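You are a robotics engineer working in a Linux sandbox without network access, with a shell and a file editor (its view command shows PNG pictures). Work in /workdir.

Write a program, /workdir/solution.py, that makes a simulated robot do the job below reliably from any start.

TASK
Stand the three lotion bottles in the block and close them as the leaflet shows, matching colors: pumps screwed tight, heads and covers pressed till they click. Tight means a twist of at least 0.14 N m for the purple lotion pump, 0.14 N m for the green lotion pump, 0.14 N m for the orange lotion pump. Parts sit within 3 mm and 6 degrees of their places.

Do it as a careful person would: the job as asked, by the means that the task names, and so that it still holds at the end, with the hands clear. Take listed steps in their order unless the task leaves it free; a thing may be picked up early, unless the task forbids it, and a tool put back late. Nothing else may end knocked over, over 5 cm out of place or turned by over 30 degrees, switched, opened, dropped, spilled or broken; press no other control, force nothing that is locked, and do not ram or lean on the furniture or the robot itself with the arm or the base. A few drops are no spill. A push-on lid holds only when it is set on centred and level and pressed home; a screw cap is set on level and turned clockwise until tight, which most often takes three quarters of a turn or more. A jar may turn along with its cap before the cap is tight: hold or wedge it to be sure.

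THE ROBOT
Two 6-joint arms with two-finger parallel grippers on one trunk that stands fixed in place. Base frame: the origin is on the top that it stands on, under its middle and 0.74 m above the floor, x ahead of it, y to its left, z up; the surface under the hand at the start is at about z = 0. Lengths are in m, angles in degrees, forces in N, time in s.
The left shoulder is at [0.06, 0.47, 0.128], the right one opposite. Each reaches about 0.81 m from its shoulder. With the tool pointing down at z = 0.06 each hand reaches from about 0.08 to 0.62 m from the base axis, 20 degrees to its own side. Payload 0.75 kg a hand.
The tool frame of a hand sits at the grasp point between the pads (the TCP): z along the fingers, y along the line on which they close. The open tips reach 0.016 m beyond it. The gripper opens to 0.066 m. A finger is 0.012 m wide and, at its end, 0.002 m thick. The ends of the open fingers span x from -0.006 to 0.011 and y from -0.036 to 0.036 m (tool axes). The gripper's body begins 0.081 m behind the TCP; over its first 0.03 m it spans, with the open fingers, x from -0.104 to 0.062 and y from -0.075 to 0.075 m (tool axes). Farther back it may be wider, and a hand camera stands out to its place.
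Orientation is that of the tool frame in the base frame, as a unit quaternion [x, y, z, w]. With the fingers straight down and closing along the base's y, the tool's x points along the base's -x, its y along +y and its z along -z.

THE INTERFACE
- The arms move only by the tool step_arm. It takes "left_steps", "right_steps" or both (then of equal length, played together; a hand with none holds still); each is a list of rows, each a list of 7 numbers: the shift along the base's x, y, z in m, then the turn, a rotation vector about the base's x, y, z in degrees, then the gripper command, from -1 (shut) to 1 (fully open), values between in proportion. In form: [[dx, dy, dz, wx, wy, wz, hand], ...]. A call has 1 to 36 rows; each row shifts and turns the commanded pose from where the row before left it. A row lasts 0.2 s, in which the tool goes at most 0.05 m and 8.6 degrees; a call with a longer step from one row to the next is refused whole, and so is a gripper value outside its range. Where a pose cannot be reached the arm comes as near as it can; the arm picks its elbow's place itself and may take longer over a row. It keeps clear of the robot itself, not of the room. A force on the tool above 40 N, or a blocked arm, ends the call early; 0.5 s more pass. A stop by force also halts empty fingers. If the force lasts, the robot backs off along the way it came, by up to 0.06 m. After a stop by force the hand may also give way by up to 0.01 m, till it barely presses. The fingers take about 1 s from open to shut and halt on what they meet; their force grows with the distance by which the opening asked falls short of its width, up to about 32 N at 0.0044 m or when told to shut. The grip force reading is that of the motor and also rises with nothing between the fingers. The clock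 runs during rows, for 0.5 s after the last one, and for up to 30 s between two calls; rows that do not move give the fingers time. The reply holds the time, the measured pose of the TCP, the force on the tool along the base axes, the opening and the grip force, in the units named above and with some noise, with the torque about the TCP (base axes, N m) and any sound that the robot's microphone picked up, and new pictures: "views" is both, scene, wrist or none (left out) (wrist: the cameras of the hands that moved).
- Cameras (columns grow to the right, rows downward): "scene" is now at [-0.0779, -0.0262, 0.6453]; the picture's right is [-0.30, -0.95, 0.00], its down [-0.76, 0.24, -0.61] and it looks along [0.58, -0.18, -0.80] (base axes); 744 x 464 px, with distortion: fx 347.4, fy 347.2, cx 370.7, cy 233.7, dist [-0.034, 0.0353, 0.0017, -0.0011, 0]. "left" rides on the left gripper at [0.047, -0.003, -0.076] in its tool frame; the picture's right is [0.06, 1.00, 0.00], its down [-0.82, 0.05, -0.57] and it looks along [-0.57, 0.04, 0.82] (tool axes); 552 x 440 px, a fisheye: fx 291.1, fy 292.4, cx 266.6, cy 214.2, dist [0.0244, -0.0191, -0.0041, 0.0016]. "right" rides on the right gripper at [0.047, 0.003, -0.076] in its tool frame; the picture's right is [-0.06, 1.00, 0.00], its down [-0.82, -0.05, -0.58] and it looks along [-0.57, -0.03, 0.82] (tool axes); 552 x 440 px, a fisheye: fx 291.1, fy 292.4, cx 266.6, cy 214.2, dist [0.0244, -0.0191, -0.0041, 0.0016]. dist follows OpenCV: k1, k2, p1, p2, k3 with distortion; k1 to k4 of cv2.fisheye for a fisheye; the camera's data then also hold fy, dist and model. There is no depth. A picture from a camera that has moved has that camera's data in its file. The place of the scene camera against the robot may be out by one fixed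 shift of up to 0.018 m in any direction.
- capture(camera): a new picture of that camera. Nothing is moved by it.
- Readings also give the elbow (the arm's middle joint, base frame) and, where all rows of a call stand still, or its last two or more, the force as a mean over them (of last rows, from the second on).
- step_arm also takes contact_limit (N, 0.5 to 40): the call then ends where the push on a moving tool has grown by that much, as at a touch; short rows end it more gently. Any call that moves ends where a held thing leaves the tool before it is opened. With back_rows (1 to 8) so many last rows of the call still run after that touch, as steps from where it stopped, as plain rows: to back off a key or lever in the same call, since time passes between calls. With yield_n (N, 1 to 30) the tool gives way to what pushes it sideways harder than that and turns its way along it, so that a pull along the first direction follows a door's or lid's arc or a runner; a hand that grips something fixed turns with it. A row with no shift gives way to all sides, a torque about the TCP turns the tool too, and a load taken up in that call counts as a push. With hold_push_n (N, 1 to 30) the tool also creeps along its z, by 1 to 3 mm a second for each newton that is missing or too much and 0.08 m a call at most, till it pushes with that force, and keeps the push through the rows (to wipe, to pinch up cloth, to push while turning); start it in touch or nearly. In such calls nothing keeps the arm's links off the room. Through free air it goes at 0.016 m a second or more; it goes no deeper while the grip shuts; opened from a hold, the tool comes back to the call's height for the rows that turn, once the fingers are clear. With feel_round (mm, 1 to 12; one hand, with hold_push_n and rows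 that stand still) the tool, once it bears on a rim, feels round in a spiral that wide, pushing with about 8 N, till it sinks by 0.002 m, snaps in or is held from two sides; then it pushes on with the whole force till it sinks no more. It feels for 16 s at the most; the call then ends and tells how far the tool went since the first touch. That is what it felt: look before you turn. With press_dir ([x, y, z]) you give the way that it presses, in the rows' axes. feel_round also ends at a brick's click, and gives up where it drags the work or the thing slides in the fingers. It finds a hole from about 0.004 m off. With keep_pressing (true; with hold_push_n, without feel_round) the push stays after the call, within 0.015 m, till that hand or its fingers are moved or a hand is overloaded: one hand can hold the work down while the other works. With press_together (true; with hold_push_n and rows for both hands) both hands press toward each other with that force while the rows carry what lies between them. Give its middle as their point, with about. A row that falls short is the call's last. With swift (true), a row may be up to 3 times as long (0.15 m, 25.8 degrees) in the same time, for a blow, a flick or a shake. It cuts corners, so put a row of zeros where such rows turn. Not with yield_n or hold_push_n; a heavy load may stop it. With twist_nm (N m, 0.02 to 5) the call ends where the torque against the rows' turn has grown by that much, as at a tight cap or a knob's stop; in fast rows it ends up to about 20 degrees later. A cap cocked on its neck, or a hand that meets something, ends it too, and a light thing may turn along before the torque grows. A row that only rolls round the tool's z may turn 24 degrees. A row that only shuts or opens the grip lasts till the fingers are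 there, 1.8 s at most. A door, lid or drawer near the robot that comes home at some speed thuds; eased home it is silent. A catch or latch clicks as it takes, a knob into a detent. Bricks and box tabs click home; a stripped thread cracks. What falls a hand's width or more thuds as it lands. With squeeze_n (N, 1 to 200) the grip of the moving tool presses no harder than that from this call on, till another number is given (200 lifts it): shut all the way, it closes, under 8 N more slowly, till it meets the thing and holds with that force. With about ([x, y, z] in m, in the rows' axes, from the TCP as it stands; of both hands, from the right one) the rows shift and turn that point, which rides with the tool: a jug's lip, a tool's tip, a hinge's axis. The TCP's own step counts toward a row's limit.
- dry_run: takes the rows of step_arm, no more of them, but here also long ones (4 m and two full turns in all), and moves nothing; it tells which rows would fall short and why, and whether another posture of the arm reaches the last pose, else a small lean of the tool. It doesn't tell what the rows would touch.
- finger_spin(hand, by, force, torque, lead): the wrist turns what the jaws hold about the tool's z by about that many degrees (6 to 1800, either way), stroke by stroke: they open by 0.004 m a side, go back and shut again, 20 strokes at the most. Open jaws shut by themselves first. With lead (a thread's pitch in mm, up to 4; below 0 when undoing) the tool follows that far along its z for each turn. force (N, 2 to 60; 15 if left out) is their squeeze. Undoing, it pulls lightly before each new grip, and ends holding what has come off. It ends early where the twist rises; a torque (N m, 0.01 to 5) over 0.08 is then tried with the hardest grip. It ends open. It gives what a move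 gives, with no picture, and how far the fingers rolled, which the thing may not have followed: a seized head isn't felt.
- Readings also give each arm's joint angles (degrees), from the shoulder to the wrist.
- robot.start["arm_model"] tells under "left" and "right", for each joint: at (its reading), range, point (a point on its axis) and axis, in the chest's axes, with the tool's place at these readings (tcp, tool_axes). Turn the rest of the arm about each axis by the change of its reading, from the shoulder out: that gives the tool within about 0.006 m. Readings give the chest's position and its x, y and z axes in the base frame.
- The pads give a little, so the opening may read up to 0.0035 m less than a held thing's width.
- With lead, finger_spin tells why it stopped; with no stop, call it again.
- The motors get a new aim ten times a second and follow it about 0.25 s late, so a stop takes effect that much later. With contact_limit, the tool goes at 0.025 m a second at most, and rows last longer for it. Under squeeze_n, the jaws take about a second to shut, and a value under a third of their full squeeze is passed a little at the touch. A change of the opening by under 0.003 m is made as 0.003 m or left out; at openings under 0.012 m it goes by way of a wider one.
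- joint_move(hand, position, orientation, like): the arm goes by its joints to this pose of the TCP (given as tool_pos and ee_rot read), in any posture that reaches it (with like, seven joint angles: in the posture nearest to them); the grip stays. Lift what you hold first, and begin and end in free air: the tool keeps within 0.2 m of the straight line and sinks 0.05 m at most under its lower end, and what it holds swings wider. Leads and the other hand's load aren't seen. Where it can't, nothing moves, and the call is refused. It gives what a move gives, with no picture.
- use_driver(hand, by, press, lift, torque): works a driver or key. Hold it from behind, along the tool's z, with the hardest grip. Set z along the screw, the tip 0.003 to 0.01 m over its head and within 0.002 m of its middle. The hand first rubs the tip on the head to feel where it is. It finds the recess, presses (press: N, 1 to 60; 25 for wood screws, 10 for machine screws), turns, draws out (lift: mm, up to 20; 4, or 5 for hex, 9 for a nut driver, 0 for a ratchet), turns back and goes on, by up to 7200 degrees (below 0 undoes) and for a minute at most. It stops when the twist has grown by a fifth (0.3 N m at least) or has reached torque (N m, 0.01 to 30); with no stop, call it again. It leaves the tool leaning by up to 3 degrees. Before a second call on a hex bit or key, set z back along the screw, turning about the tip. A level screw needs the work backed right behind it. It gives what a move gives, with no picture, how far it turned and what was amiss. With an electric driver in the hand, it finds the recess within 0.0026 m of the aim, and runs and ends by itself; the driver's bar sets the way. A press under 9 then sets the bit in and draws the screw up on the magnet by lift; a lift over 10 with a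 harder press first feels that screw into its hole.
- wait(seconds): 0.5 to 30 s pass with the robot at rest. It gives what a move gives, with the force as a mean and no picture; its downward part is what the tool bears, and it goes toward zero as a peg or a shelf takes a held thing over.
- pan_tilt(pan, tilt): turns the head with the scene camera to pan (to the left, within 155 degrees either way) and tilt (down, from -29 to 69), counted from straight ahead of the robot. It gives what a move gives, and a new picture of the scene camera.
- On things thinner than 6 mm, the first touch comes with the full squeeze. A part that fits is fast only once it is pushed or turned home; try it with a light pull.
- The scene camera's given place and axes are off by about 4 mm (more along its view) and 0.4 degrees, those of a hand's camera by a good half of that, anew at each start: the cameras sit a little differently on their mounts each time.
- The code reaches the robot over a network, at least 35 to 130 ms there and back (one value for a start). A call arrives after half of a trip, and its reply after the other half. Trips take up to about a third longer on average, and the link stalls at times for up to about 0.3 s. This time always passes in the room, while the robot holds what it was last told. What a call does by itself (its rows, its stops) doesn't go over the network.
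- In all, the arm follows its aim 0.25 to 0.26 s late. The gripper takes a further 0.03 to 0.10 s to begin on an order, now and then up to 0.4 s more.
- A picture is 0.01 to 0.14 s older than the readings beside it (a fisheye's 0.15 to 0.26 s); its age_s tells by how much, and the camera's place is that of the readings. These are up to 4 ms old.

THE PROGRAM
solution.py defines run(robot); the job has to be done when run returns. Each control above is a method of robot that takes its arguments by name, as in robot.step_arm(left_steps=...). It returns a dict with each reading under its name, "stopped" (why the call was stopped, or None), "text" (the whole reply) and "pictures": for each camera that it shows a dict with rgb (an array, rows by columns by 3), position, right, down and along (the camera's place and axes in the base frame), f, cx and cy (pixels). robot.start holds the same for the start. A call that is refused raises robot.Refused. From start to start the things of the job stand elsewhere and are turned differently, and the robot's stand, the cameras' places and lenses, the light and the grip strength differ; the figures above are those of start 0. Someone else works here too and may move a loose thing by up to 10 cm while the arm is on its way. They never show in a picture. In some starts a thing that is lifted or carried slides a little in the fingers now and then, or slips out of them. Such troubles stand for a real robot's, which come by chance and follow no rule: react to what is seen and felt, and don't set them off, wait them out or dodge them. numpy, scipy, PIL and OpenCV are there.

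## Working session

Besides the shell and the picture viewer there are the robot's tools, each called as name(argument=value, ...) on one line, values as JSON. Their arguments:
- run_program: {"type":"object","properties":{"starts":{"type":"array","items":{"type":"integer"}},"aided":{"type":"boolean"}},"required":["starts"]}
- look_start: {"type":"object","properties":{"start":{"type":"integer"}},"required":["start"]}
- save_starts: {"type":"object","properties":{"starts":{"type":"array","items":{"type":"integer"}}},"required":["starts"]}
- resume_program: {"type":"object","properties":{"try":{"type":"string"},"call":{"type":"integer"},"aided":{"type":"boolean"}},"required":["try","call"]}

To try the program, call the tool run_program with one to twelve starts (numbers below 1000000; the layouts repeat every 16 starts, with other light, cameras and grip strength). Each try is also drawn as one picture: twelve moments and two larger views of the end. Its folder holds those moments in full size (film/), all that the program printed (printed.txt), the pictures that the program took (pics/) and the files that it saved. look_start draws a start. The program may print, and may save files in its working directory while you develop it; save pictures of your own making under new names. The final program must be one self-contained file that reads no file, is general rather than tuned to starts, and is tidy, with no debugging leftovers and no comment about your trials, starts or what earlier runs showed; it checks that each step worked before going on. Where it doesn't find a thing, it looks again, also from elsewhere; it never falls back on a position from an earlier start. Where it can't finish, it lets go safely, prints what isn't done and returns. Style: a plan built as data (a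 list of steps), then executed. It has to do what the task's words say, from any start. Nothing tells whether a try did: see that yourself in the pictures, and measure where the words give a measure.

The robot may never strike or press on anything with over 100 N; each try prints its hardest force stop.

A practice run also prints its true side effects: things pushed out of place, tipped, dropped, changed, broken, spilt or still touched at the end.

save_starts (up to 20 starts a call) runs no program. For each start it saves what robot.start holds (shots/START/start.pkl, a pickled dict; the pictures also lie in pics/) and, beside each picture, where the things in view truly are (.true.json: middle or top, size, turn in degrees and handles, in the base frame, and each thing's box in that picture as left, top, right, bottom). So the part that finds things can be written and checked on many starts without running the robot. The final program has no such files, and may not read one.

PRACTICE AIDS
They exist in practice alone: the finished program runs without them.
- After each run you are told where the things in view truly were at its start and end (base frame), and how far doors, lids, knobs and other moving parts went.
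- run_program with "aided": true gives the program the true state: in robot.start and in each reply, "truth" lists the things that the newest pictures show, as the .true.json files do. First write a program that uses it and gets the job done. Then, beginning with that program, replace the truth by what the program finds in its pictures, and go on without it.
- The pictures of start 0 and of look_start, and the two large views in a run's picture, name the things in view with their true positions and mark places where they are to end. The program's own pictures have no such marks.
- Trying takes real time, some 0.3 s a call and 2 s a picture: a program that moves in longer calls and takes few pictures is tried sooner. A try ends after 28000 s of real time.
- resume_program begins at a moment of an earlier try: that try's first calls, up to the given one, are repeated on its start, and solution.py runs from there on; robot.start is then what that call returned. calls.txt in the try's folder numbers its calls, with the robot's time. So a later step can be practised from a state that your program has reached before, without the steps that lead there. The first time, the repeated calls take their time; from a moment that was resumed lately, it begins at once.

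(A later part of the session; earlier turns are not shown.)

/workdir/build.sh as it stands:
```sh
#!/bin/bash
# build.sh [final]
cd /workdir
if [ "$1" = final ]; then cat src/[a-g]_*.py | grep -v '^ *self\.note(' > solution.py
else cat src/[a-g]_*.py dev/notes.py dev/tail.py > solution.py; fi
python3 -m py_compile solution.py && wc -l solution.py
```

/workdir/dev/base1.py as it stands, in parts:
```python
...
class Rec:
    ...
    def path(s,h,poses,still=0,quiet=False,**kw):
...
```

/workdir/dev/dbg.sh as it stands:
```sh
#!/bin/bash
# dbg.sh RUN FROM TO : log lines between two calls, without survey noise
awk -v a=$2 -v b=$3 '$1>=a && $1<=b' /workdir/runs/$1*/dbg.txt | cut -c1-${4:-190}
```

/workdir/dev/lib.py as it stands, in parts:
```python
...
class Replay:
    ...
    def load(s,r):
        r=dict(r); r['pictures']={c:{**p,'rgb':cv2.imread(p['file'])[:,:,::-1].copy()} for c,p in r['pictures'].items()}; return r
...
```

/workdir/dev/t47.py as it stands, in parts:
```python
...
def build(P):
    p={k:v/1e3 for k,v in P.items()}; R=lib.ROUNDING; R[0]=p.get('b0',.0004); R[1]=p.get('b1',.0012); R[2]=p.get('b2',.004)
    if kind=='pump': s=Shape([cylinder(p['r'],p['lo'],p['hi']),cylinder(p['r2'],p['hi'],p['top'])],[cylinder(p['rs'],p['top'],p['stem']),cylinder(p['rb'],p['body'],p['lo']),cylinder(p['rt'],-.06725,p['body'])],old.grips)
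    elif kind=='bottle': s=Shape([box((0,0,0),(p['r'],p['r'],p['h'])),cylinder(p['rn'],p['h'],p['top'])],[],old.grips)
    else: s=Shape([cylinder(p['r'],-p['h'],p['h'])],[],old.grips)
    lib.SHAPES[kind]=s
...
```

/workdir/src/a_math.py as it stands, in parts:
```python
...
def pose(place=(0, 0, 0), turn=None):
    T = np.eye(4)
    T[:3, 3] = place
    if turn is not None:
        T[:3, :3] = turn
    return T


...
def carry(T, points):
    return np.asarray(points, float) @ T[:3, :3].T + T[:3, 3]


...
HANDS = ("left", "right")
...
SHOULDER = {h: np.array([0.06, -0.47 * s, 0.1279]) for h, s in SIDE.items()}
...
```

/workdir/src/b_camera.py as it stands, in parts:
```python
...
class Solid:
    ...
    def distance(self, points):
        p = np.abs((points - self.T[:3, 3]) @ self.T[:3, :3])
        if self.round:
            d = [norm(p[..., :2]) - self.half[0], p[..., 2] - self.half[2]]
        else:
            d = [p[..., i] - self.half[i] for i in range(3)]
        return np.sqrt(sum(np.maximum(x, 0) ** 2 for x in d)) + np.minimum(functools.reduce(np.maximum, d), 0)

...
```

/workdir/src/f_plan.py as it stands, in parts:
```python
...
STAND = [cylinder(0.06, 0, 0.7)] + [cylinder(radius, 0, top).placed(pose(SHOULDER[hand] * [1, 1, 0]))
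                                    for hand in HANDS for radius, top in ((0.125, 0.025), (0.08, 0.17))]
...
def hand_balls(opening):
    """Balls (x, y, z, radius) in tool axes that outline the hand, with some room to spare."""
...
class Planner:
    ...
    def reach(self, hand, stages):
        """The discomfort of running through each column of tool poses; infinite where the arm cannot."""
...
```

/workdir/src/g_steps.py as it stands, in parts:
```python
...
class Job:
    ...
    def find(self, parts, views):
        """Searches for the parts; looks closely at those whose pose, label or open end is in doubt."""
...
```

```bash
cd /workdir
grep -n "trouble\|=====" runs/029_start98/dbg.txt | cut -c1-130; grep -B9 "trouble in settle" runs/029_start98/dbg.txt | cut -c1-170
```

```text
73:68 t277 ===== set_aside green pump
99:93 t343 ===== place purple bottle
124:117 t411 ===== place green bottle
149:139 t478 ===== place orange bottle
173:167 t543 ===== place orange pump
199:191 t607 ===== screw orange pump
245:236 t719 ===== place purple pump
271:265 t787 ===== screw purple pump
317:306 t894 ===== place green pump
342:328 t944 ===== screw green pump
387:366 t1040 ===== place purple head
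412:385 t1093 ===== press purple head
420:394 t1109 ===== place orange head
446:416 t1155 ===== press orange head
447:416 t1155 ===== place green head
454:424    trouble in settle : the hand could not be brought into place
455:424    trouble in execute : the hand could not be brought into place
508:474 t1310 ===== place green head
514:482    trouble in settle : the hand could not be brought into place
515:482    trouble in execute : the hand could not be brought into place
530:500    trouble in travel : the left arm has no free way
567:530 t1468 ===== place green head
573:537    trouble in settle : the hand could not be brought into place
574:537    trouble in execute : the hand could not be brought into place
627:588 t1626 ===== place green head
633:596    trouble in settle : the hand could not be brought into place
634:596    trouble in execute : the hand could not be brought into place
668:635    trouble in travel : the right arm has no free way
686:645 t1780 ===== place green head
692:652    trouble in settle : the hand could not be brought into place
693:652    trouble in execute : the hand could not be brought into place
702:663    trouble in travel : the left arm has no free way
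728:689    trouble in travel : the right arm has no free way
744:697 t1924 ===== place green head
750:704    trouble in settle : the hand could not be brought into place
751:704    trouble in execute : the hand could not be brought into place
787:743    trouble in travel : the right arm has no free way
803:751 t2075 ===== place purple cover
851:795 t2180 ===== press purple cover
860:808 t2203 ===== place orange cover
886:834 t2263 ===== press orange cover
416 refit orange head q0.70 [0.0 0.1 0.5][0.0 -0.1 -0.0]
416 t1155 ===== press orange head
416 t1155 ===== place green head
416 route green head left lean 51 w17 o29 c1.12  -> seat
417    travel right [300.0 -420.0 250.0] [0.5 2.7 -4.5][0.2 0.1 0.4]
418    travel left [115.0 300.2 42.3] [6.3 -0.7 7.0][2.8 1.1 2.7]
419    look 1 bl 2/9 bo 39/40 stray [-0.1 0.0 -0.2][0.0 0.0 0.0]
419 refit green head q0.81 [0.1 -0.4 0.3][0.0 -0.2 -0.3]
420    move [-5.4 -0.7 16.3][2.9 1.3 2.9] [-0.4, -0.7, 1.9]
424    trouble in settle : the hand could not be brought into place
--
474 confirm orange cover q0.82 [-0.1 0.1 -0.1][0.2 -0.2 0.4]
474 confirm orange head q0.79 [0.3 0.5 -0.1][1.5 -0.2 -0.1]
474 ##### surveyed
474 t1310 ===== place green head
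474 route green head left lean -43 w17 o35 c1.24  -> seat
476    travel left [115.4 300.2 43.3] [6.3 -0.9 4.7][-2.0 0.6 5.6]
477    look 1 bl 25/28 bo 32/32 stray [-0.4 -0.1 0.1][-0.0 -0.0 0.0]
477 refit green head q0.80 [0.7 0.1 -0.1][-0.0 0.1 -0.4]
478    move [-4.2 -1.0 15.4][-1.9 0.5 6.2] [0.3, -1.1, 2.2]
482    trouble in settle : the hand could not be brought into place
--
530 confirm orange cover q0.77 [-0.1 0.0 -0.0][0.0 -0.1 -0.6]
530 confirm orange head q0.77 [0.0 0.5 0.0][2.5 -0.4 -0.2]
530 ##### surveyed
530 t1468 ===== place green head
530 route green head left lean 51 w17 o29 c1.12  -> seat
531    travel left [114.5 300.0 42.3] [7.9 -1.3 6.0][3.2 1.4 3.1]
532    look 1 bo 40/40 stray [-0.1 0.1 -0.1][0.0 -0.0 0.0]
532 refit green head q0.83 [0.2 -0.2 0.2][0.0 -0.0 -0.5]
533    move [-4.0 -1.8 15.2][3.3 1.4 3.4] [-0.8, -1.1, 2.8]
537    trouble in settle : the hand could not be brought into place
--
588 confirm orange cover q0.83 [0.1 -0.0 0.1][-0.2 0.4 0.2]
588 confirm orange head q0.73 [0.3 0.1 -0.0][0.6 -0.7 -0.3]
588 ##### surveyed
588 t1626 ===== place green head
588 route green head left lean -43 w17 o35 c0.82  -> seat
590    travel left [115.5 299.9 43.3] [4.7 -1.4 4.8][-1.8 0.5 6.0]
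591    look 1 bl 25/28 bo 32/32 stray [-0.4 -0.1 -0.0][-0.0 0.0 0.0]
591 refit green head q0.80 [0.8 0.1 -0.1][-0.0 0.1 -0.4]
592    move [-5.9 -1.5 15.8][-1.6 0.4 6.4] [0.4, -1.1, 1.7]
596    trouble in settle : the hand could not be brought into place
--
645 confirm orange cover q0.68 [-0.1 0.1 0.2][-0.4 -0.3 -0.4]
645 confirm orange head q0.81 [0.2 0.3 -0.0][1.5 0.4 -0.1]
645 ##### surveyed
645 t1780 ===== place green head
645 route green head left lean 51 w17 o29 c1.58  -> seat
646    travel left [114.3 300.4 42.1] [8.5 -0.2 7.5][3.4 1.3 3.2]
647    look 1 bl 4/4 bo 40/41 stray [-0.1 0.1 -0.1][0.0 -0.0 0.0]
647 refit green head q0.80 [0.2 -0.1 0.2][0.0 -0.0 -0.4]
648    move [-3.6 -0.7 16.6][3.4 1.2 3.5] [0.1, -0.7, 0.8]
652    trouble in settle : the hand could not be brought into place
--
697 confirm orange cover q0.83 [-0.0 -0.0 -0.2][0.2 0.1 -1.3]
697 confirm orange head q0.81 [-0.0 0.2 -0.1][0.8 1.1 -0.1]
697 ##### surveyed
697 t1924 ===== place green head
697 route green head left lean 52 w17 o29 c1.55  -> seat
698    travel left [114.0 300.1 41.6] [7.4 -0.7 8.0][3.5 1.5 3.0]
699    look 1 bl 0/2 bo 40/41 stray [-0.1 0.1 -0.0][0.0 0.0 0.0]
699 refit green head q0.79 [0.5 -0.2 0.2][-0.0 0.1 -0.6]
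700    move [-5.1 -1.4 17.1][3.5 1.3 3.5] [0.0, -1.1, 0.8]
704    trouble in settle : the hand could not be brought into place
```

```bash
cd /workdir && cat dev/calls.py; cat dev/t58.py | head -30; cat dev/t63.py | head -30
```

```text
import sys,pickle,numpy as np
run,a,b=sys.argv[1],int(sys.argv[2]),int(sys.argv[3])
log=pickle.load(open(f'/workdir/runs/{run}/log.pkl','rb'))
for i in range(a,min(b+1,len(log))):
    n,kw,r=log[i]
    h='left' if 'left_steps' in kw else 'right'
    s=np.array(kw.get(h+'_steps',[[0]*7]))
    o={k:v for k,v in kw.items() if 'steps' not in k}
    print(i,h[0],len(s),np.round(s[:,:3].sum(0)*1e3,1),np.round(s[:,3:6].sum(0),0),'g%.2f'%s[-1,6],o or '', 'z%.4f'%r[h+'_tool_pos'][2],'w%.1f gf%.0f'%(r[h+'_gripper_width']*1e3,r[h+'_gripper_force']),r.get(h+'_mean force',r[h+'_force']),r[h+'_torque'],r.get('heard') or '',(r['stopped'] or '')[:90], 'pic' if r['pictures'] else '')
"""t58.py RUN CALL colour kind: planner view of a part"""
from caselib import *
run,call,colour,kind=sys.argv[1],int(sys.argv[2]),sys.argv[3],sys.argv[4]
j,st,_=job_at(run,call); p=j.parts[colour,kind]; print(st[:3],p.middle*1e3,p.T[:3,2],{n:(j.calibration.place(n)[:2,3]*1e3).round(1) for n in FIXTURES})
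pl=j.planner(p); print('own gap',ball_gaps(p.T[None],p.shape.balls,pl.obstacles)*1e3)
for site,(costs,grasps) in pl.pickups:
    k=costs.argmin(); g=grasps.get(k); print((site.way_out[1 if len(site.way_out)>1 else 0]*1e3).round(),np.isfinite(costs).sum(),g and (g.hand,g.width,g.opening,round(g.cost,2),g.tool[:3,2],g.tool[:3,1]))
try: r=pl.route(j.seat(p),True); print(r[1].hand,r[1].cost,r[2].seat)
except Trouble as e: print(e)
from caselib import *
run,call,colour,kind=sys.argv[1],int(sys.argv[2]),sys.argv[3],sys.argv[4]
j,st,_=job_at(run,call); p=j.parts[colour,kind]; pl=j.planner(p)
site,g,goal=pl.route(j.seat(p),False); print(site.way_out*1e3,g.hand,g.width,g.opening,g.cost,goal.T[:3,3],goal.T[:3,2]); print(g.tool[:3,:3].T)
for name,T,op in [('at',g.tool,g.opening),('mid',withdrawn(p.shape,g.tool,.4),g.opening),('back',withdrawn(p.shape,g.tool),g.opening)]+[('out',shifted(g.tool,s),g.width) for s in site.way_out]:
    b=hand_balls(round(op,4)); P=carry(T,b[:,:3]); o=[]
    for s in pl.solids:
        d=s.distance(P)-b[:,3]; k=d.argmin()
        if d[k]<.006: o.append('%s@%s ball%s %.1f'%((s.half*1e3).round(),(s.T[:3,3]*1e3).round(),(b[k,:3]*1e3).round(),d[k]*1e3))
    print(name,*o,sep='\n   ')
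# best possible clearance over fine grid
T=site.T; best=[]
for gi,grip in enumerate(p.shape.grips[:2]):
  for dz in ((-.004,0,.004) if gi==0 else (0,)):
    tools=np.array([T@grasp_pose((grip[0]+dz,grip[1]),t*DEG,l*DEG) for t in range(-180,180,4) for l in range(40,141,4)])
    tools=tools[(tools[:,2,2]<-.45)]
    gp=np.min([ball_gaps(S,hand_balls(round(grip[2]+.007,4)),pl.solids,.01) for S in (tools,withdrawn(p.shape,tools,.4),withdrawn(p.shape,tools))],0)
    k=gp.argmax(); print(gi,dz,'%.1f'%(gp[k]*1e3),tools[k][:3,2],tools[k][:3,1])
```

```bash
cd /workdir && python3 dev/calls.py 029_start98 417 426; python3 - <<'EOF'
import pickle,numpy as np
log=pickle.load(open('/workdir/runs/029_start98/log.pkl','rb'))
for i in list(range(417,426))+[476,478,482]:
    r=log[i][2]; print(i,r['left_joint angles'],r['left_tool_pos'],r['left_elbow'])
print(log[418][2]['text'][:900]); print(log[420][2]['text'][:600]); print(log[421][2]['text'][:600])
for j in log[0][2]['arm_model']['left']['joints'] if 'joints' in log[0][2]['arm_model']['left'] else [log[0][2]['arm_model']['left']]: print(j)
EOF
```

```text
417 r 19 [ -50.5 -419.8   38.9] [ -9.  17. -52.] g0.05  z0.2453 w34.7 gf0 [3.94, 0.94, 1.8] [0.07, -0.08, 0.0]   
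418 l 25 [-176.1 -125.8 -201.1] [ 11. -53. -17.] g-0.12  z0.0550 w29.1 gf0 [-0.3, -1.1, 2.1] [0.05, -0.11, 0.05]   
419 l 2 [0. 0. 0.] [0. 0. 0.] g-0.12 {'views': 'wrist'} z0.0546 w29.1 gf0 [-0.4, -0.99, 2.17] [0.07, -0.11, 0.08]   pic
420 l 6 [  5.5   0.2 -16.5] [-3. -1. -3.] g-0.12  z0.0545 w29.1 gf0 [-0.4, -0.7, 1.9] [0.07, -0.08, 0.03]   
421 l 3 [0. 0. 0.] [0. 0. 0.] g-0.12  z0.0543 w29.1 gf0 [-0.41, -0.77, 1.83] [0.08, -0.05, 0.04]   
422 l 4 [  4.4   1.1 -11.1] [-2. -1. -2.] g-0.12  z0.0542 w29.1 gf0 [0.3, -0.2, 2.1] [0.05, -0.09, 0.06]   
423 l 3 [0. 0. 0.] [0. 0. 0.] g-0.12  z0.0541 w29.1 gf0 [0.01, -0.54, 1.91] [0.04, -0.06, 0.04]   
424 l 4 [  4.4   1.  -10.8] [-2. -1. -2.] g-0.12  z0.0541 w29.1 gf0 [0.0, -0.1, 1.6] [0.02, -0.01, 0.04]   
425 l 3 [0. 0. 0.] [0. 0. 0.] g-0.12  z0.0540 w29.1 gf0 [-0.15, -0.3, 1.76] [0.04, -0.07, 0.02]   
426 l 8 [-32.6  -7.1  30.9] [-2.  1.  0.] g-0.12  z0.0795 w29.1 gf0 [0.81, 0.3, -3.61] [-0.07, 0.13, -0.12]   
417 [11.9, -21.2, 0.0, 107.8, -0.6, 96.1, 12.7] [0.2927, 0.4231, 0.2478] [0.008, 0.481, 0.429]
418 [115.4, -1.3, 0.0, 148.2, -43.1, 73.8, 148.1] [0.1231, 0.297, 0.055] [0.0367, 0.422, 0.4287]
419 [115.5, -1.2, 0.0, 148.3, -43.2, 73.7, 148.2] [0.123, 0.2972, 0.0546] [0.0367, 0.422, 0.4287]
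420 [115.5, -1.2, 0.0, 148.4, -43.2, 73.7, 148.2] [0.123, 0.2973, 0.0545] [0.0367, 0.422, 0.4287]
421 [115.5, -1.2, 0.0, 148.4, -43.2, 73.7, 148.2] [0.1231, 0.2977, 0.0543] [0.0367, 0.422, 0.4287]
422 [115.5, -1.2, 0.0, 148.4, -43.2, 73.7, 148.2] [0.1232, 0.2978, 0.0542] [0.0367, 0.422, 0.4287]
423 [115.5, -1.2, 0.0, 148.5, -43.2, 73.7, 148.3] [0.1232, 0.2979, 0.0541] [0.0367, 0.422, 0.4287]
424 [115.5, -1.2, 0.0, 148.5, -43.2, 73.7, 148.3] [0.1233, 0.298, 0.0541] [0.0367, 0.422, 0.4287]
425 [115.5, -1.2, 0.0, 148.5, -43.2, 73.6, 148.3] [0.1233, 0.2982, 0.054] [0.0367, 0.422, 0.4287]
476 [111.2, -7.2, 0.0, 149.4, -41.0, 69.0, -32.4] [0.1241, 0.2976, 0.0529] [0.0519, 0.4498, 0.4331]
478 [111.3, -7.1, 0.0, 149.5, -41.0, 69.0, -32.4] [0.1242, 0.298, 0.0527] [0.0519, 0.4498, 0.4331]
482 [111.3, -7.1, 0.0, 149.6, -41.0, 69.0, -32.4] [0.1244, 0.2985, 0.0525] [0.0519, 0.4498, 0.4331]
time: 1166.7
left_tool_pos: [0.1231, 0.297, 0.055]
left_ee_rot: [-0.036, 0.898, 0.045, 0.436]
left_force: [-0.3, -1.1, 2.1]
left_torque: [0.05, -0.11, 0.05]
left_gripper_width: 0.0291
left_gripper_force: 0.2
left_joint angles: [115.4, -1.3, 0.0, 148.2, -43.1, 73.8, 148.1]
left_elbow: [0.0367, 0.422, 0.4287]
left hand out of reach, approached as far as the arm can: row 21 (row 21: the arm would meet the robot's body; short by 0.003 m and 2.0 degrees)
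right_tool_pos: [0.2956, -0.4171, 0.2449]
right_ee_rot: [-0.042, 0.999, 0.014, 0.01]
right_force: [2.9, 0.7, 1.7]
right_torque: [0.06, -0.06, 0.04]
right_gripper_width: 0.0347
right_gripper_force: 0.1
right_joint angles: [11.6, -23.1, 0.0, 109.8, 1.3, 91.9, 6.8]
right_elbow: [-0.0011, -0.4829, 0.4271]
left joints allow a turn about the tool's z of: [140.0, 0.0]
chest position: [0.0, -0.0001, 0.1279]
chest axes: [[1.0, 0.0, 0.0], [0.0, 1.0, 0.
time: 1168.5
left_tool_pos: [0.123, 0.2973, 0.0545]
left_ee_rot: [-0.035, 0.898, 0.045, 0.436]
left_force: [-0.4, -0.7, 1.9]
left_torque: [0.07, -0.08, 0.03]
left_gripper_width: 0.0291
left_gripper_force: 0.0
left_joint angles: [115.5, -1.2, 0.0, 148.4, -43.2, 73.7, 148.2]
left_elbow: [0.0367, 0.422, 0.4287]
left hand out of reach, approached as far as the arm can: row 1 (row 1: the arm would meet the robot's body; short by 0.006 m and 1.0 degrees)
right_tool_pos: [0.2953, -0.4172, 0.2449]
right_ee_rot: [-0.042, 0.999, 0.013, 0.01]
right_force: [2.8, 0.7, 0.6]
right_torque: [0.01, -0.12, 0.0]

time: 1169.7
left_tool_pos: [0.1231, 0.2977, 0.0543]
left_ee_rot: [-0.035, 0.898, 0.045, 0.436]
left_force: [-0.6, -0.5, 1.5]
left_mean force: [-0.41, -0.77, 1.83]
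left_torque: [0.08, -0.05, 0.04]
left_gripper_width: 0.0291
left_gripper_force: 0.0
left_joint angles: [115.5, -1.2, 0.0, 148.4, -43.2, 73.7, 148.2]
left_elbow: [0.0367, 0.422, 0.4287]
right_tool_pos: [0.2952, -0.4173, 0.2448]
right_ee_rot: [-0.042, 0.999, 0.013, 0.01]
right_force: [2.3, 0.5, 0.6]
right_mean force: [2.74, 0.65, 0.62]
right_torque: [0.05, -0.05, 0.01]
right_gripper_width: 0.0347
right_gripper_force: 0.1
right_joint a
{'at': [53.94, 28.34, 0.0, 49.81, 0.02, 102.8, 53.76], 'range': [[-175.0, 175.0], [-104.0, 70.0], [0.0, 0.0], [2.0, 178.0], [-175.0, 175.0], [-105.0, 126.0], [-175.0, 175.0]], 'point': [[0.06, 0.47, -0.048], [0.06, 0.47, 0.0], [0.06, 0.47, 0.0], [0.1747, 0.3125, 0.2358], [0.2899, 0.1543, 0.2769], [0.3475, 0.0751, 0.2974], [0.3465, 0.0765, 0.1926]], 'axis': [[0.0, 0.0, -1.0], [0.8084, 0.5886, 0.0], [0.0, 0.0, 0.0], [0.8084, 0.5886, 0.0], [-0.5761, 0.7912, -0.2052], [0.8084, 0.5886, -0.0004], [0.0101, -0.0133, 0.9999]], 'slides': [False, False, False, False, False, False, False], 'tcp': [0.3456, 0.0778, 0.0977], 'tool_axes': [[-1.0, 0.0024, 0.0094], [0.0025, 0.9999, 0.0132], [-0.0093, 0.0133, -0.9999]]}
```

```bash
cd /workdir/dev && python3 t58.py 029_start98 416 green head; cat caselib.py
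```

```text
(416, 'place', 'green head') [152.37 301.96   8.89] [-1.   -0.05  0.03] {'block': array([352.2,  90.6]), 'board': array([332.2,  91. ]), 'rack': array([ 341.4, -109.3]), 'leaflet': array([525.,  95.])}
own gap [30.]
[ 0.  0. 35.] 27 ('left', np.float64(0.017), np.float64(0.035), np.float64(0.03), array([-0.28, -0.01, -0.96]), array([-0.05,  1.  , -0.  ]))
left 1.1229489984969594 True
from lib import *
from t19 import draw_part
import zlib
US=lambda l:[Solid(*s) for s in l]
def rundir(run): return glob.glob(f'/workdir/runs/{run}*')[0]
def load_cases(run):
    d=rundir(run); cases,raw,states=pickle.load(open(d+'/cases.pkl','rb'))
    files={c:sorted(glob.glob(d+f'/pics/*_{c}.png'),key=lambda f:int(os.path.basename(f).split('_')[0])) for c in('left','right','scene')}
    def view(key,T):
        d=raw[key]; v=View(d['camera'],{**d['picture'],'rgb':cv2.imread(files[key[0]][key[1]])[:,:,::-1].copy()},d['q']); v.T=T
        v.usable=np.unpackbits(np.frombuffer(zlib.decompress(d['usable']),np.uint8))[:v.usable.size].reshape(v.usable.shape).astype(bool); v.screens=US(d['screens']); v.find_colours(d['white']); return v
    return cases,view,states
def job_at(run,call):
    """a Job as it stood at the last step that began by this call"""
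    d=rundir(run); cases,raw,states=pickle.load(open(d+'/cases.pkl','rb')); log=pickle.load(open(d+'/log.pkl','rb'))
    st=[s for s in states if s[0]<=call][-1]
    class R:
        class Refused(Exception): pass
        start=log[call][2]
    j=Job(R); j.calibration.x,j.calibration.P,j.calibration.found=st[3].copy(),st[4].astype(float),list(FIXTURES)
    for c,k,T,done in st[5]: j.parts[c,k].T,j.parts[c,k].done=T,done
    return j,st,cases
def survey_at(run,call):
    """job and views of the survey whose pan_tilt is the first at or after this call"""
    R=Replay(os.path.basename(rundir(run))); i0=next(i for i,l in enumerate(R.log) if i>=call and l[0]=='pan_tilt'); _,_,states=pickle.load(open(rundir(run)+'/cases.pkl','rb'))
    j,st,_=job_at(run,max(i0,states[0][0])); later=[s for s in states if s[0]>i0]
    if later: j.calibration.x,j.calibration.P=later[0][3].copy(),later[0][4].astype(float)
    cal=j.calibration; views=[]; end=later[0][0] if later else len(R.log)
    for i in range(i0,min(end+1,len(R.log))):
        n,kw,r=R.log[i]
        if 'refused' in r or (n=='pan_tilt' and i>i0): 
            if n=='pan_tilt': break
            continue
        R.note(r)
        for c,p in R.load(r)['pictures'].items():
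            j.link.state=r; q=None if c=='scene' else j.arms[c].q; v=View(c,p,q); v.T=cal.camera(v)
            if q is not None: v.mask_fingers(j.arms[c].pose,j.arms[c].width); o=j.other(j.arms[c]); v.screens=arm_solids(o.hand,o.pose)
            cal.update(v,keep=False); cal.balance(v); views.append(v); v.call=i
    return j,views,R.truth
```

```bash
cd /workdir/dev && cat lib.py | head -30; cat > t70.py <<'EOF'
from lib import *
import re
rows=[]
for d in sorted(glob.glob('/workdir/runs/02[0-9]*')):
    if not os.path.exists(d+'/log.pkl'): continue
    try: log=pickle.load(open(d+'/log.pkl','rb'))
    except Exception as e: print(d,e); continue
    for i,(n,kw,r) in enumerate(log):
        m=re.search(r'(left|right) hand out of reach.*',r.get('text',''))
        if m:
            h=m.group(1); print(os.path.basename(d),i,h[0],len(kw.get(h+'_steps',[])),r[h+'_tool_pos'],np.round(r[h+'_joint angles']).astype(int)[[0,1,3,4,5,6]],m.group(0)[m.group(0).find('can:')+4:][:110])
EOF
python3 t70.py | cut -c1-230
```

```text
import sys,os,pickle,json,time,glob,io,contextlib,copy
for f in sorted(glob.glob('/workdir/src/[a-g]_*.py')): exec(compile(open(f).read(),f,'exec'),globals())
np.set_printoptions(precision=2,suppress=True,linewidth=200)
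class End(BaseException): pass
class Replay:
    class Refused(Exception): pass
    def __init__(s,run,stop=10**9):
        s.dir=run if run[0]=='/' else '/workdir/runs/'+run; s.log=pickle.load(open(s.dir+'/log.pkl','rb')); s.i=0; s.stop=stop
        files={c:sorted(glob.glob(s.dir+f'/pics/*_{c}.png'),key=lambda f:int(os.path.basename(f).split('_')[0])) for c in('left','right','scene')}
        for n,kw,r in s.log:
            for c,p in r.get('pictures',{}).items(): p['file']=files[c].pop(0)
        s.start=s.load(s.log[0][2]); s.truth={}; s.note(s.start)
    def note(s,r):
        for t in r.get('truth') or []: s.truth[t['name']]=t
    def load(s,r):
        r=dict(r); r['pictures']={c:{**p,'rgb':cv2.imread(p['file'])[:,:,::-1].copy()} for c,p in r['pictures'].items()}; return r
    def __getattr__(s,name):
        if name.startswith('__'): raise AttributeError(name)
        def f(**kw):
            s.i+=1
            if s.i>=len(s.log) or s.i>s.stop: raise End('end')
            n,k,r=s.log[s.i]
            if n!=name or set(k)!=set(kw): raise End(f'diverged at {s.i}: {n} {list(k)} vs {name} {list(kw)}')
            if 'refused' in r: raise s.Refused(r['refused'])
            s.note(r); return s.load(r)
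        return f
def survey_run(s): return glob.glob(f'/workdir/runs/01[89]_start{s}')[0]
def survey_views(s):
    """calibration, views and truth from the recorded survey"""
    R=Replay(survey_run(s)); cache=f'/workdir/tmp/cal{s}.pkl'; views=[]
024_start19 54 l 23 [0.0214, 0.3158, 0.0659] [123 -14 143 -15  73  96]  row 10 (row 10: the arm would meet the robot's body; short by 0.002 m and 4.0 degrees)
025_start35 152 l 18 [-0.0695, 0.3338, 0.0441] [154   3 134 -19  76 155]  row 14 (row 14: the arm would meet the robot's body; short by 0.004 m and 4.0 degrees)
027_start49 430 r 3 [0.3776, 0.1029, 0.1373] [62 38 60 -2 43  3]  row 1 (row 1: the arm can't take that pose from this posture; short by 0.0 m and 3.0 degrees)
029_start98 418 l 25 [0.1231, 0.297, 0.055] [115  -1 148 -43  74 148]  row 21 (row 21: the arm would meet the robot's body; short by 0.003 m and 2.0 degrees)
029_start98 420 l 6 [0.123, 0.2973, 0.0545] [116  -1 148 -43  74 148]  row 1 (row 1: the arm would meet the robot's body; short by 0.006 m and 1.0 degrees)
029_start98 422 l 4 [0.1232, 0.2978, 0.0542] [116  -1 148 -43  74 148]  row 1 (row 1: the arm would meet the robot's body; short by 0.012 m and 3.0 degrees)
029_start98 424 l 4 [0.1233, 0.298, 0.0541] [116  -1 148 -43  74 148]  row 1 (row 1: the arm would meet the robot's body; short by 0.011 m and 3.0 degrees)
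029_start98 476 l 19 [0.1241, 0.2976, 0.0529] [111  -7 149 -41  69 -32]  row 16 (row 16: the arm would meet the robot's body; short by 0.004 m and 4.0 degrees)
029_start98 478 l 6 [0.1242, 0.298, 0.0527] [111  -7 150 -41  69 -32]  row 1 (row 1: the arm would meet the robot's body; short by 0.006 m and 2.0 degrees)
029_start98 480 l 4 [0.1244, 0.2983, 0.0526] [111  -7 150 -41  69 -32]  row 1 (row 1: the arm would meet the robot's body; short by 0.013 m and 6.0 degrees)
029_start98 482 l 4 [0.1244, 0.2985, 0.0525] [111  -7 150 -41  69 -32]  row 1 (row 1: the arm would meet the robot's body; short by 0.013 m and 6.0 degrees)
029_start98 531 l 25 [0.1241, 0.296, 0.0538] [114   0 148 -43  74 148]  row 21 (row 21: the arm would meet the robot's body; short by 0.004 m and 2.0 degrees)
029_start98 533 l 5 [0.1241, 0.2963, 0.0536] [115   0 148 -43  74 148]  row 1 (row 1: the arm would meet the robot's body; short by 0.008 m and 3.0 degrees)
029_start98 535 l 4 [0.1242, 0.2966, 0.0532] [115   0 148 -43  74 148]  row 1 (row 1: the arm would meet the robot's body; short by 0.01 m and 4.0 degrees)
029_start98 537 l 4 [0.1242, 0.2968, 0.0531] [115   0 148 -43  74 148]  row 1 (row 1: the arm would meet the robot's body; short by 0.012 m and 4.0 degrees)
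029_start98 590 l 19 [0.1224, 0.2967, 0.0529] [111  -7 149 -40  69 -32]  row 16 (row 16: the arm would meet the robot's body; short by 0.004 m and 4.0 degrees)
029_start98 592 l 6 [0.1225, 0.297, 0.0527] [111  -7 149 -40  69 -32]  row 1 (row 1: the arm would meet the robot's body; short by 0.006 m and 2.0 degrees)
029_start98 594 l 4 [0.1228, 0.2976, 0.0524] [111  -7 149 -40  69 -32]  row 1 (row 1: the arm would meet the robot's body; short by 0.014 m and 6.0 degrees)
029_start98 596 l 4 [0.1229, 0.2978, 0.0522] [111  -6 149 -40  69 -32]  row 1 (row 1: the arm would meet the robot's body; short by 0.013 m and 6.0 degrees)
029_start98 646 l 25 [0.1243, 0.2972, 0.055] [115  -1 148 -43  74 148]  row 21 (row 21: the arm would meet the robot's body; short by 0.005 m and 3.0 degrees)
029_start98 648 l 6 [0.1242, 0.2975, 0.0548] [115  -1 148 -43  74 148]  row 1 (row 1: the arm would meet the robot's body; short by 0.007 m and 2.0 degrees)
029_start98 650 l 4 [0.1243, 0.2977, 0.0547] [115  -1 148 -43  74 148]  row 1 (row 1: the arm would meet the robot's body; short by 0.012 m and 4.0 degrees)
029_start98 652 l 4 [0.1244, 0.298, 0.0545] [115  -1 148 -43  74 148]  row 1 (row 1: the arm would meet the robot's body; short by 0.012 m and 4.0 degrees)
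029_start98 698 l 25 [0.123, 0.2965, 0.0551] [115   0 147 -43  75 148]  row 21 (row 21: the arm would meet the robot's body; short by 0.004 m and 3.0 degrees)
029_start98 700 l 6 [0.123, 0.2968, 0.055] [115   0 148 -43  75 148]  row 1 (row 1: the arm would meet the robot's body; short by 0.006 m and 2.0 degrees)
029_start98 702 l 4 [0.1231, 0.297, 0.0548] [115   0 148 -43  75 148]  row 1 (row 1: the arm would meet the robot's body; short by 0.013 m and 4.0 degrees)
029_start98 704 l 4 [0.1231, 0.2974, 0.0546] [115   0 148 -43  75 148]  row 1 (row 1: the arm would meet the robot's body; short by 0.013 m and 4.0 degrees)
```

```bash
cd /workdir/dev && cat > t71.py <<'EOF'
from lib import *
import re
rows=[]
for d in sorted(glob.glob('/workdir/runs/02[2-9]*')):
    if not os.path.exists(d+'/log.pkl'): continue
    log=pickle.load(open(d+'/log.pkl','rb'))
    for i,(n,kw,r) in enumerate(log):
        for h in HANDS:
            if h+'_steps' not in kw or 'refused' in r or not np.abs(np.array(kw[h+'_steps'])[:,:6]).sum(): continue
            T=pose(r[h+'_tool_pos'],Rotation.from_quat(r[h+'_ee_rot']).as_matrix())
            b=hand_balls(round(r[h+'_gripper_width'],3)); P=carry(T,b[:,:3]); S=SHOULDER[h]
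            own=STAND[1:3] if h=='left' else STAND[3:5]
            dd=own[1].distance(P)-b[:,3]; k=dd.argmin(); low=(own[0].distance(P)-b[:,3]).min()
            mast=(STAND[0].distance(P)-b[:,3]).min()
            met="robot's body" in r['text']
            rows.append((dd[k],met,os.path.basename(d),i,h[0],(b[k]*1e3).round(),((P[k]-S*[1,1,0])*1e3).round(),low,mast,r[h+'_joint angles'][3]))
rows.sort(key=lambda r:r[0]); seen=set()
for r in rows:
    if r[0]<.06 or r[1]:
        key=(r[2],r[1],r[3]//40)
        if key in seen: continue
        seen.add(key); print('%.1f'%(r[0]*1e3),*r[1:7],'low %.0f mast %.0f q3 %.0f'%(r[7]*1e3,r[8]*1e3,r[9]))
print('mast',sorted((round(r[8]*1e3),r[2],r[3],r[1]) for r in rows)[:5]); print('low',sorted((round(r[7]*1e3),r[2],r[3],r[1]) for r in rows)[:5]); print('q3',sorted((r[9],r[2],r[3],r[1]) for r in rows if not r[1] and r[2]!='029_start98')[-8:])
EOF
python3 t71.py | cut -c1-330 | head -60
```

```text
17.0 True 029_start98 482 l [ 10. -64. -85.  18.] [   2. -115.  118.] low 35 mast 158 q3 150
17.6 True 029_start98 478 l [ 10. -64. -85.  18.] [   2. -116.  118.] low 35 mast 158 q3 150
18.7 True 029_start98 596 l [ 10. -64. -85.  18.] [  -0. -117.  118.] low 35 mast 157 q3 149
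19.6 True 029_start98 424 l [-10.  64. -85.  18.] [  -3. -118.  117.] low 35 mast 154 q3 148
21.2 True 029_start98 652 l [-10.  64. -85.  18.] [  -4. -119.  118.] low 36 mast 153 q3 148
21.8 True 024_start19 54 l [ 10.  64. -85.  18.] [ -48. -110.  163.] low 35 mast 156 q3 143
22.0 False 029_start98 484 l [ 10. -64. -85.  18.] [ -26. -117.  147.] low 54 mast 150 q3 145
22.4 True 029_start98 704 l [-10.  64. -85.  18.] [  -5. -120.  118.] low 36 mast 152 q3 148
22.7 True 029_start98 537 l [-10.  64. -85.  18.] [  -4. -121.  117.] low 35 mast 152 q3 148
23.2 False 029_start98 598 l [ 10. -64. -85.  18.] [ -27. -118.  148.] low 55 mast 149 q3 145
23.6 False 027_start60 220 r [ 10.  64. -85.  18.] [ 36. 116. 123.] low -0 mast 164 q3 146
25.2 False 025_start44 235 r [ 10.  64. -85.  18.] [ 36. 118. 122.] low 1 mast 163 q3 146
28.3 False 029_start98 426 l [-10.  64. -85.  18.] [ -34. -122.  142.] low 54 mast 144 q3 144
28.4 False 025_start35 150 l [-98.  13. -98.  16.] [   9. -124.  175.] low 60 mast 148 q3 143
31.0 False 029_start98 539 l [-10.  64. -85.  18.] [ -35. -124.  143.] low 54 mast 142 q3 143
31.6 False 029_start98 706 l [-10.  64. -85.  18.] [ -36. -124.  143.] low 55 mast 142 q3 143
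31.7 False 029_start98 654 l [-10.  64. -85.  18.] [ -34. -125.  142.] low 55 mast 141 q3 143
37.5 False 029_start111 121 r [-105.   13. -120.   16.] [ 37. 128. 117.] low 60 mast 136 q3 149
41.5 False 024_start19 108 l [-4. 34.  7.  0.] [  19. -120.   27.] low -3 mast 105 q3 136
42.0 False 025_start35 50 l [-98.  13. -98.  16.] [  41. -114.  211.] low 104 mast 145 q3 136
42.8 False 027_start51 50 l [-98.  13. -98.  16.] [  43. -117.  209.] low 103 mast 143 q3 135
43.1 False 027_start51 106 l [-9. 38. -8.  1.] [   9. -124.   40.] low -1 mast 109 q3 136
43.5 False 024_start19 51 l [-98. -13. -98.  16.] [  27. -122.  209.] low 93 mast 190 q3 137
46.3 False 027_start61 572 r [-105.   13. -120.   16.] [ 36. 138. 156.] low 63 mast 195 q3 141
48.7 False 027_start54 448 l [ 10.  64. -85.  18.] [  99. -108.  105.] low 37 mast 196 q3 149
48.8 False 027_start50 438 l [ 10.  64. -85.  18.] [ 104. -104.  107.] low 32 mast 213 q3 144
48.9 False 029_start102 438 l [ 10.  64. -85.  18.] [  98. -109.  128.] low 48 mast 194 q3 147
49.0 False 027_start50 442 l [ 10.  64. -85.  18.] [ 105. -103.  140.] low 52 mast 215 q3 142
49.6 False 029_start102 444 l [ 10.  64. -85.  18.] [  99. -109.  140.] low 62 mast 194 q3 146
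49.7 False 025_start34 1006 l [ 10.  64. -85.  18.] [ 105. -104.  109.] low 33 mast 215 q3 144
50.7 False 024_start25 565 l [ 10.  64. -85.  18.] [   5. -149.   89.] low 46 mast 127 q3 146
52.4 False 027_start57 416 l [-10. -64. -85.  18.] [   1. -150.   88.] low 48 mast 124 q3 146
52.4 False 024_start25 394 l [ 10.  64. -85.  18.] [  11. -150.   64.] low 29 mast 127 q3 146
52.6 False 024_start25 625 l [ 10.  64. -85.  18.] [  12. -150.   65.] low 29 mast 128 q3 146
52.9 False 024_start25 502 l [ 10.  64. -85.  18.] [  -7. -151.   76.] low 39 mast 121 q3 145
53.0 False 024_start25 448 l [ 10.  64. -85.  18.] [  11. -151.   65.] low 30 mast 127 q3 146
54.0 False 029_start98 814 r [-105.  -13. -120.   16.] [112. 100. 168.] low 43 mast 188 q3 142
56.1 False 027_start50 561 r [-105.  -13. -120.   16.] [113. 102. 171.] low 43 mast 186 q3 142
57.1 False 023_start13 52 l [ 10.  64. -85.  18.] [  41. -150.  115.] low 58 mast 144 q3 145
57.2 False 027_start61 422 l [ 51.   0. -80.  17.] [ 105. -113.  121.] low 46 mast 228 q3 143
58.4 False 023_start13 469 l [ 51.   0. -80.  17.] [ 108. -112.  153.] low 56 mast 231 q3 140
59.3 False 029_start102 50 l [-10.  64. -85.  18.] [ -54. -148.  128.] low 43 mast 117 q3 139
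59.4 False 027_start54 50 l [-10.  64. -85.  18.] [ -54. -148.  126.] low 42 mast 117 q3 140
59.8 False 025_start38 59 l [-10.  64. -85.  18.] [ -53. -149.  127.] low 43 mast 116 q3 139
68.0 True 025_start35 152 l [-22.  59. -40.   2.] [-128.  -78.   91.] low 28 mast 222 q3 134
mast [(-21, '023_start13', 501, False), (-6, '023_start13', 499, False), (1, '023_start13', 182, False), (1, '023_start13', 497, False), (2, '023_start13', 184, False)]
low [(-3, '024_start19', 108, False), (-2, '024_start19', 107, False), (-1, '027_start51', 106, False), (0, '027_start51', 105, False), (0, '027_start60', 220, False)]
q3 [(148.3, '029_start102', 441, False), (148.5, '029_start111', 125, False), (148.7, '027_start54', 448, False), (148.8, '029_start102', 442, False), (148.8, '029_start111', 124, False), (148.8, '029_start111', 126, False), (148.9, '029_start111', 121, False), (149.2, '029_start111', 123, False)]
```

```bash
cd /workdir/runs/028_start101 && ls pics | grep png | sort -n | awk '{printf "%s ",$0}' | cut -c1-1800; echo; cat pics/$(ls pics | grep json | sort -n | sed -n 45p); echo; sh ../../dev/dbg.sh 029_start101 0 200 | grep -A26 "place green bottle"
```

```text
000_left.png 000_right.png 000_scene.png 005_scene.png 009_left.png 012_left.png 014_left.png 017_left.png 020_left.png 023_left.png 026_left.png 029_left.png 031_left.png 034_left.png 040_right.png 042_right.png 045_right.png 048_right.png 051_right.png 054_right.png 057_right.png 059_right.png 062_right.png 065_right.png 071_left.png 073_left.png 077_left.png 081_left.png 091_left.png 095_left.png 112_left.png 114_left.png 121_left.png 123_left.png 132_left.png 134_left.png 144_left.png 146_left.png 159_left.png 170_left.png 191_left.png 195_scene.png 198_left.png 200_left.png 202_left.png 204_left.png 206_left.png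 209_left.png 211_left.png 213_left.png 215_left.png 217_left.png 222_right.png 224_right.png 226_right.png 228_right.png 230_right.png 232_right.png 235_right.png 237_right.png 239_right.png 241_right.png 245_left.png 253_left.png 256_left.png 266_left.png 269_scene.png 272_left.png 274_left.png 276_left.png 278_left.png 280_left.png 282_left.png 285_left.png 287_left.png 291_right.png 293_right.png 295_right.png 297_right.png 300_right.png 302_right.png 304_right.png 306_right.png 308_right.png 313_left.png 321_left.png 324_left.png 339_left.png 350_left.png 366_left.png 369_scene.png 372_left.png 374_left.png 376_left.png 378_left.png 380_left.png 382_left.png 384_left.png 386_left.png 388_left.png 390_left.png 394_right.png 396_right.png 398_right.png 400_right.png 402_right.png 404_right.png 406_right.png 408_right.png 410_right.png 413_right.png 417_left.png 419_left.png 423_left.png 426_left.png 433_left.png 435_left.png 443_left.png 446_left.png 452_left.png 455_left.png 468_left.png 471_right.png 478_right.png 480_right.png 494_right.png 497_left.png 507_left.png 519_left.png 529_left.png 540_left.png 549_left.png 551_left.png 566_left.png 569_left.

{"position": [0.2843, 0.1199, 0.287], "right": [-0.9788, 0.1903, 0.0759], "down": [0.2046, 0.8906, 0.4063], "along": [0.0097, 0.4132, -0.9106], "f": 291.1, "cx": 266.6, "cy": 214.2, "fy": 292.4, "dist": [0.0244, -0.0191, -0.0041, 0.0016], "model": "fisheye", "age_s": 0.214}
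105 t357 ===== place green bottle
105 route green bottle left lean -8 w42 o60 c0.01  -> seat
106    travel left [253.5 300.6 116.9] [0.1 -1.7 0.7][0.1 -0.1 0.3]
107    look 1 bl 150/174 bo 47/47 ra 27/27 stray [-0.3 -0.1 -0.1][-0.0 0.0 -0.0]
107 refit green bottle q0.85 [-0.3 -1.4 -0.5][-0.6 -0.0 -0.4]
108    move [-0.2 -0.6 0.2][0.3 -0.1 -0.2] [0.4, -1.2, 1.7]
108    settle 0 [-0.2 -0.6 0.2][0.3 -0.1 -0.2]
109    move [0.0 -0.1 0.6][-0.2 0.1 -0.2] [0.4, -1.4, 2.0]
110    settle 1 [0.4 -0.3 0.8][-0.5 -0.2 -0.2]
112    move [1.7 -1.5 2.2][-0.6 -0.5 0.2] [-0.3, -0.1, -4.0]
113    look 1 bl 97/118 bo 37/38 ra 21/22 stray [-0.2 -0.1 0.0][-0.0 0.0 -0.0]
113 hold green bottle q0.28 tool axes [-0.5 -0.2 -0.2][-0.2 0.1 0.1] w40.6
114    travel left [356.4 93.4 122.0] [-2.0 1.4 4.7][-0.4 0.2 -0.2]
115    look 1 bl 75/80 bo 23/23 ra 46/66 stray [0.1 -0.0 -0.2][-0.0 -0.0 -0.0]
115 hold green bottle q0.40 tool axes [0.2 -0.1 0.4][-0.2 0.3 0.0] w40.6
115 release lean -7 c0.03 q [52.2 29.3 66.3 0.7 90.8 -37.5]
116    move [-0.2 -0.1 -2.1][0.1 0.1 0.2] [-4.5, 5.3, -2.5]
117    move [0.3 -0.4 -0.6][0.0 -0.1 -0.0] [1.1, -0.6, 0.3]
117    settle 0 [0.3 -0.4 0.4][0.0 -0.1 -0.0]
118    move [0.2 -0.5 2.2][-0.1 -0.2 -0.1] [1.5, -2.2, -0.3]
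121 t408 felt green bottle 0 [1.5 -1.8 -0.0][0.4 0.2 -0.1] F [-3.4, 7.8, 7.4] T [0.31, 0.28, -0.02] heard None | None
123    move [0.1 -0.3 4.3][-0.3 -0.1 0.3] [0.4, -1.4, -1.7]
124    look 1 bl 177/204 bo 25/25 ra 69/93 stray [0.1 -0.1 0.0][-0.0 -0.0 0.0]
124 refit green bottle q0.64 [0.2 -0.3 0.2][-0.2 0.4 -0.2]
124 t413 ===== place purple pump
124 route purple pump right lean -38 w30 o48 c0.11  -> seat
125    travel left [300.0 420.0 250.0] [-1.2 -0.9 -3.6][0.1 0.3 -0.6]
```

```bash
cd /workdir/runs/028_start101/pics && python3 - <<'EOF'
import cv2,numpy as np
names='132 134 144 146 159 170 191 245 253 256 266 313 321 324 339 350 366 417 419 423 426 433 435 443 446 452 455 468'.split()
ims=[]
for n in names:
    im=cv2.imread(n+'_left.png'); im=cv2.resize(im[20:420,60:480],(252,240),interpolation=cv2.INTER_AREA); cv2.putText(im,n,(4,16),0,.55,(0,255,255),2); ims.append(im)
cv2.imwrite('/workdir/tmp/m1.png',np.vstack([np.hstack(ims[i:i+7]) for i in range(0,28,7)]))
EOF
```

```text
(no output)
```

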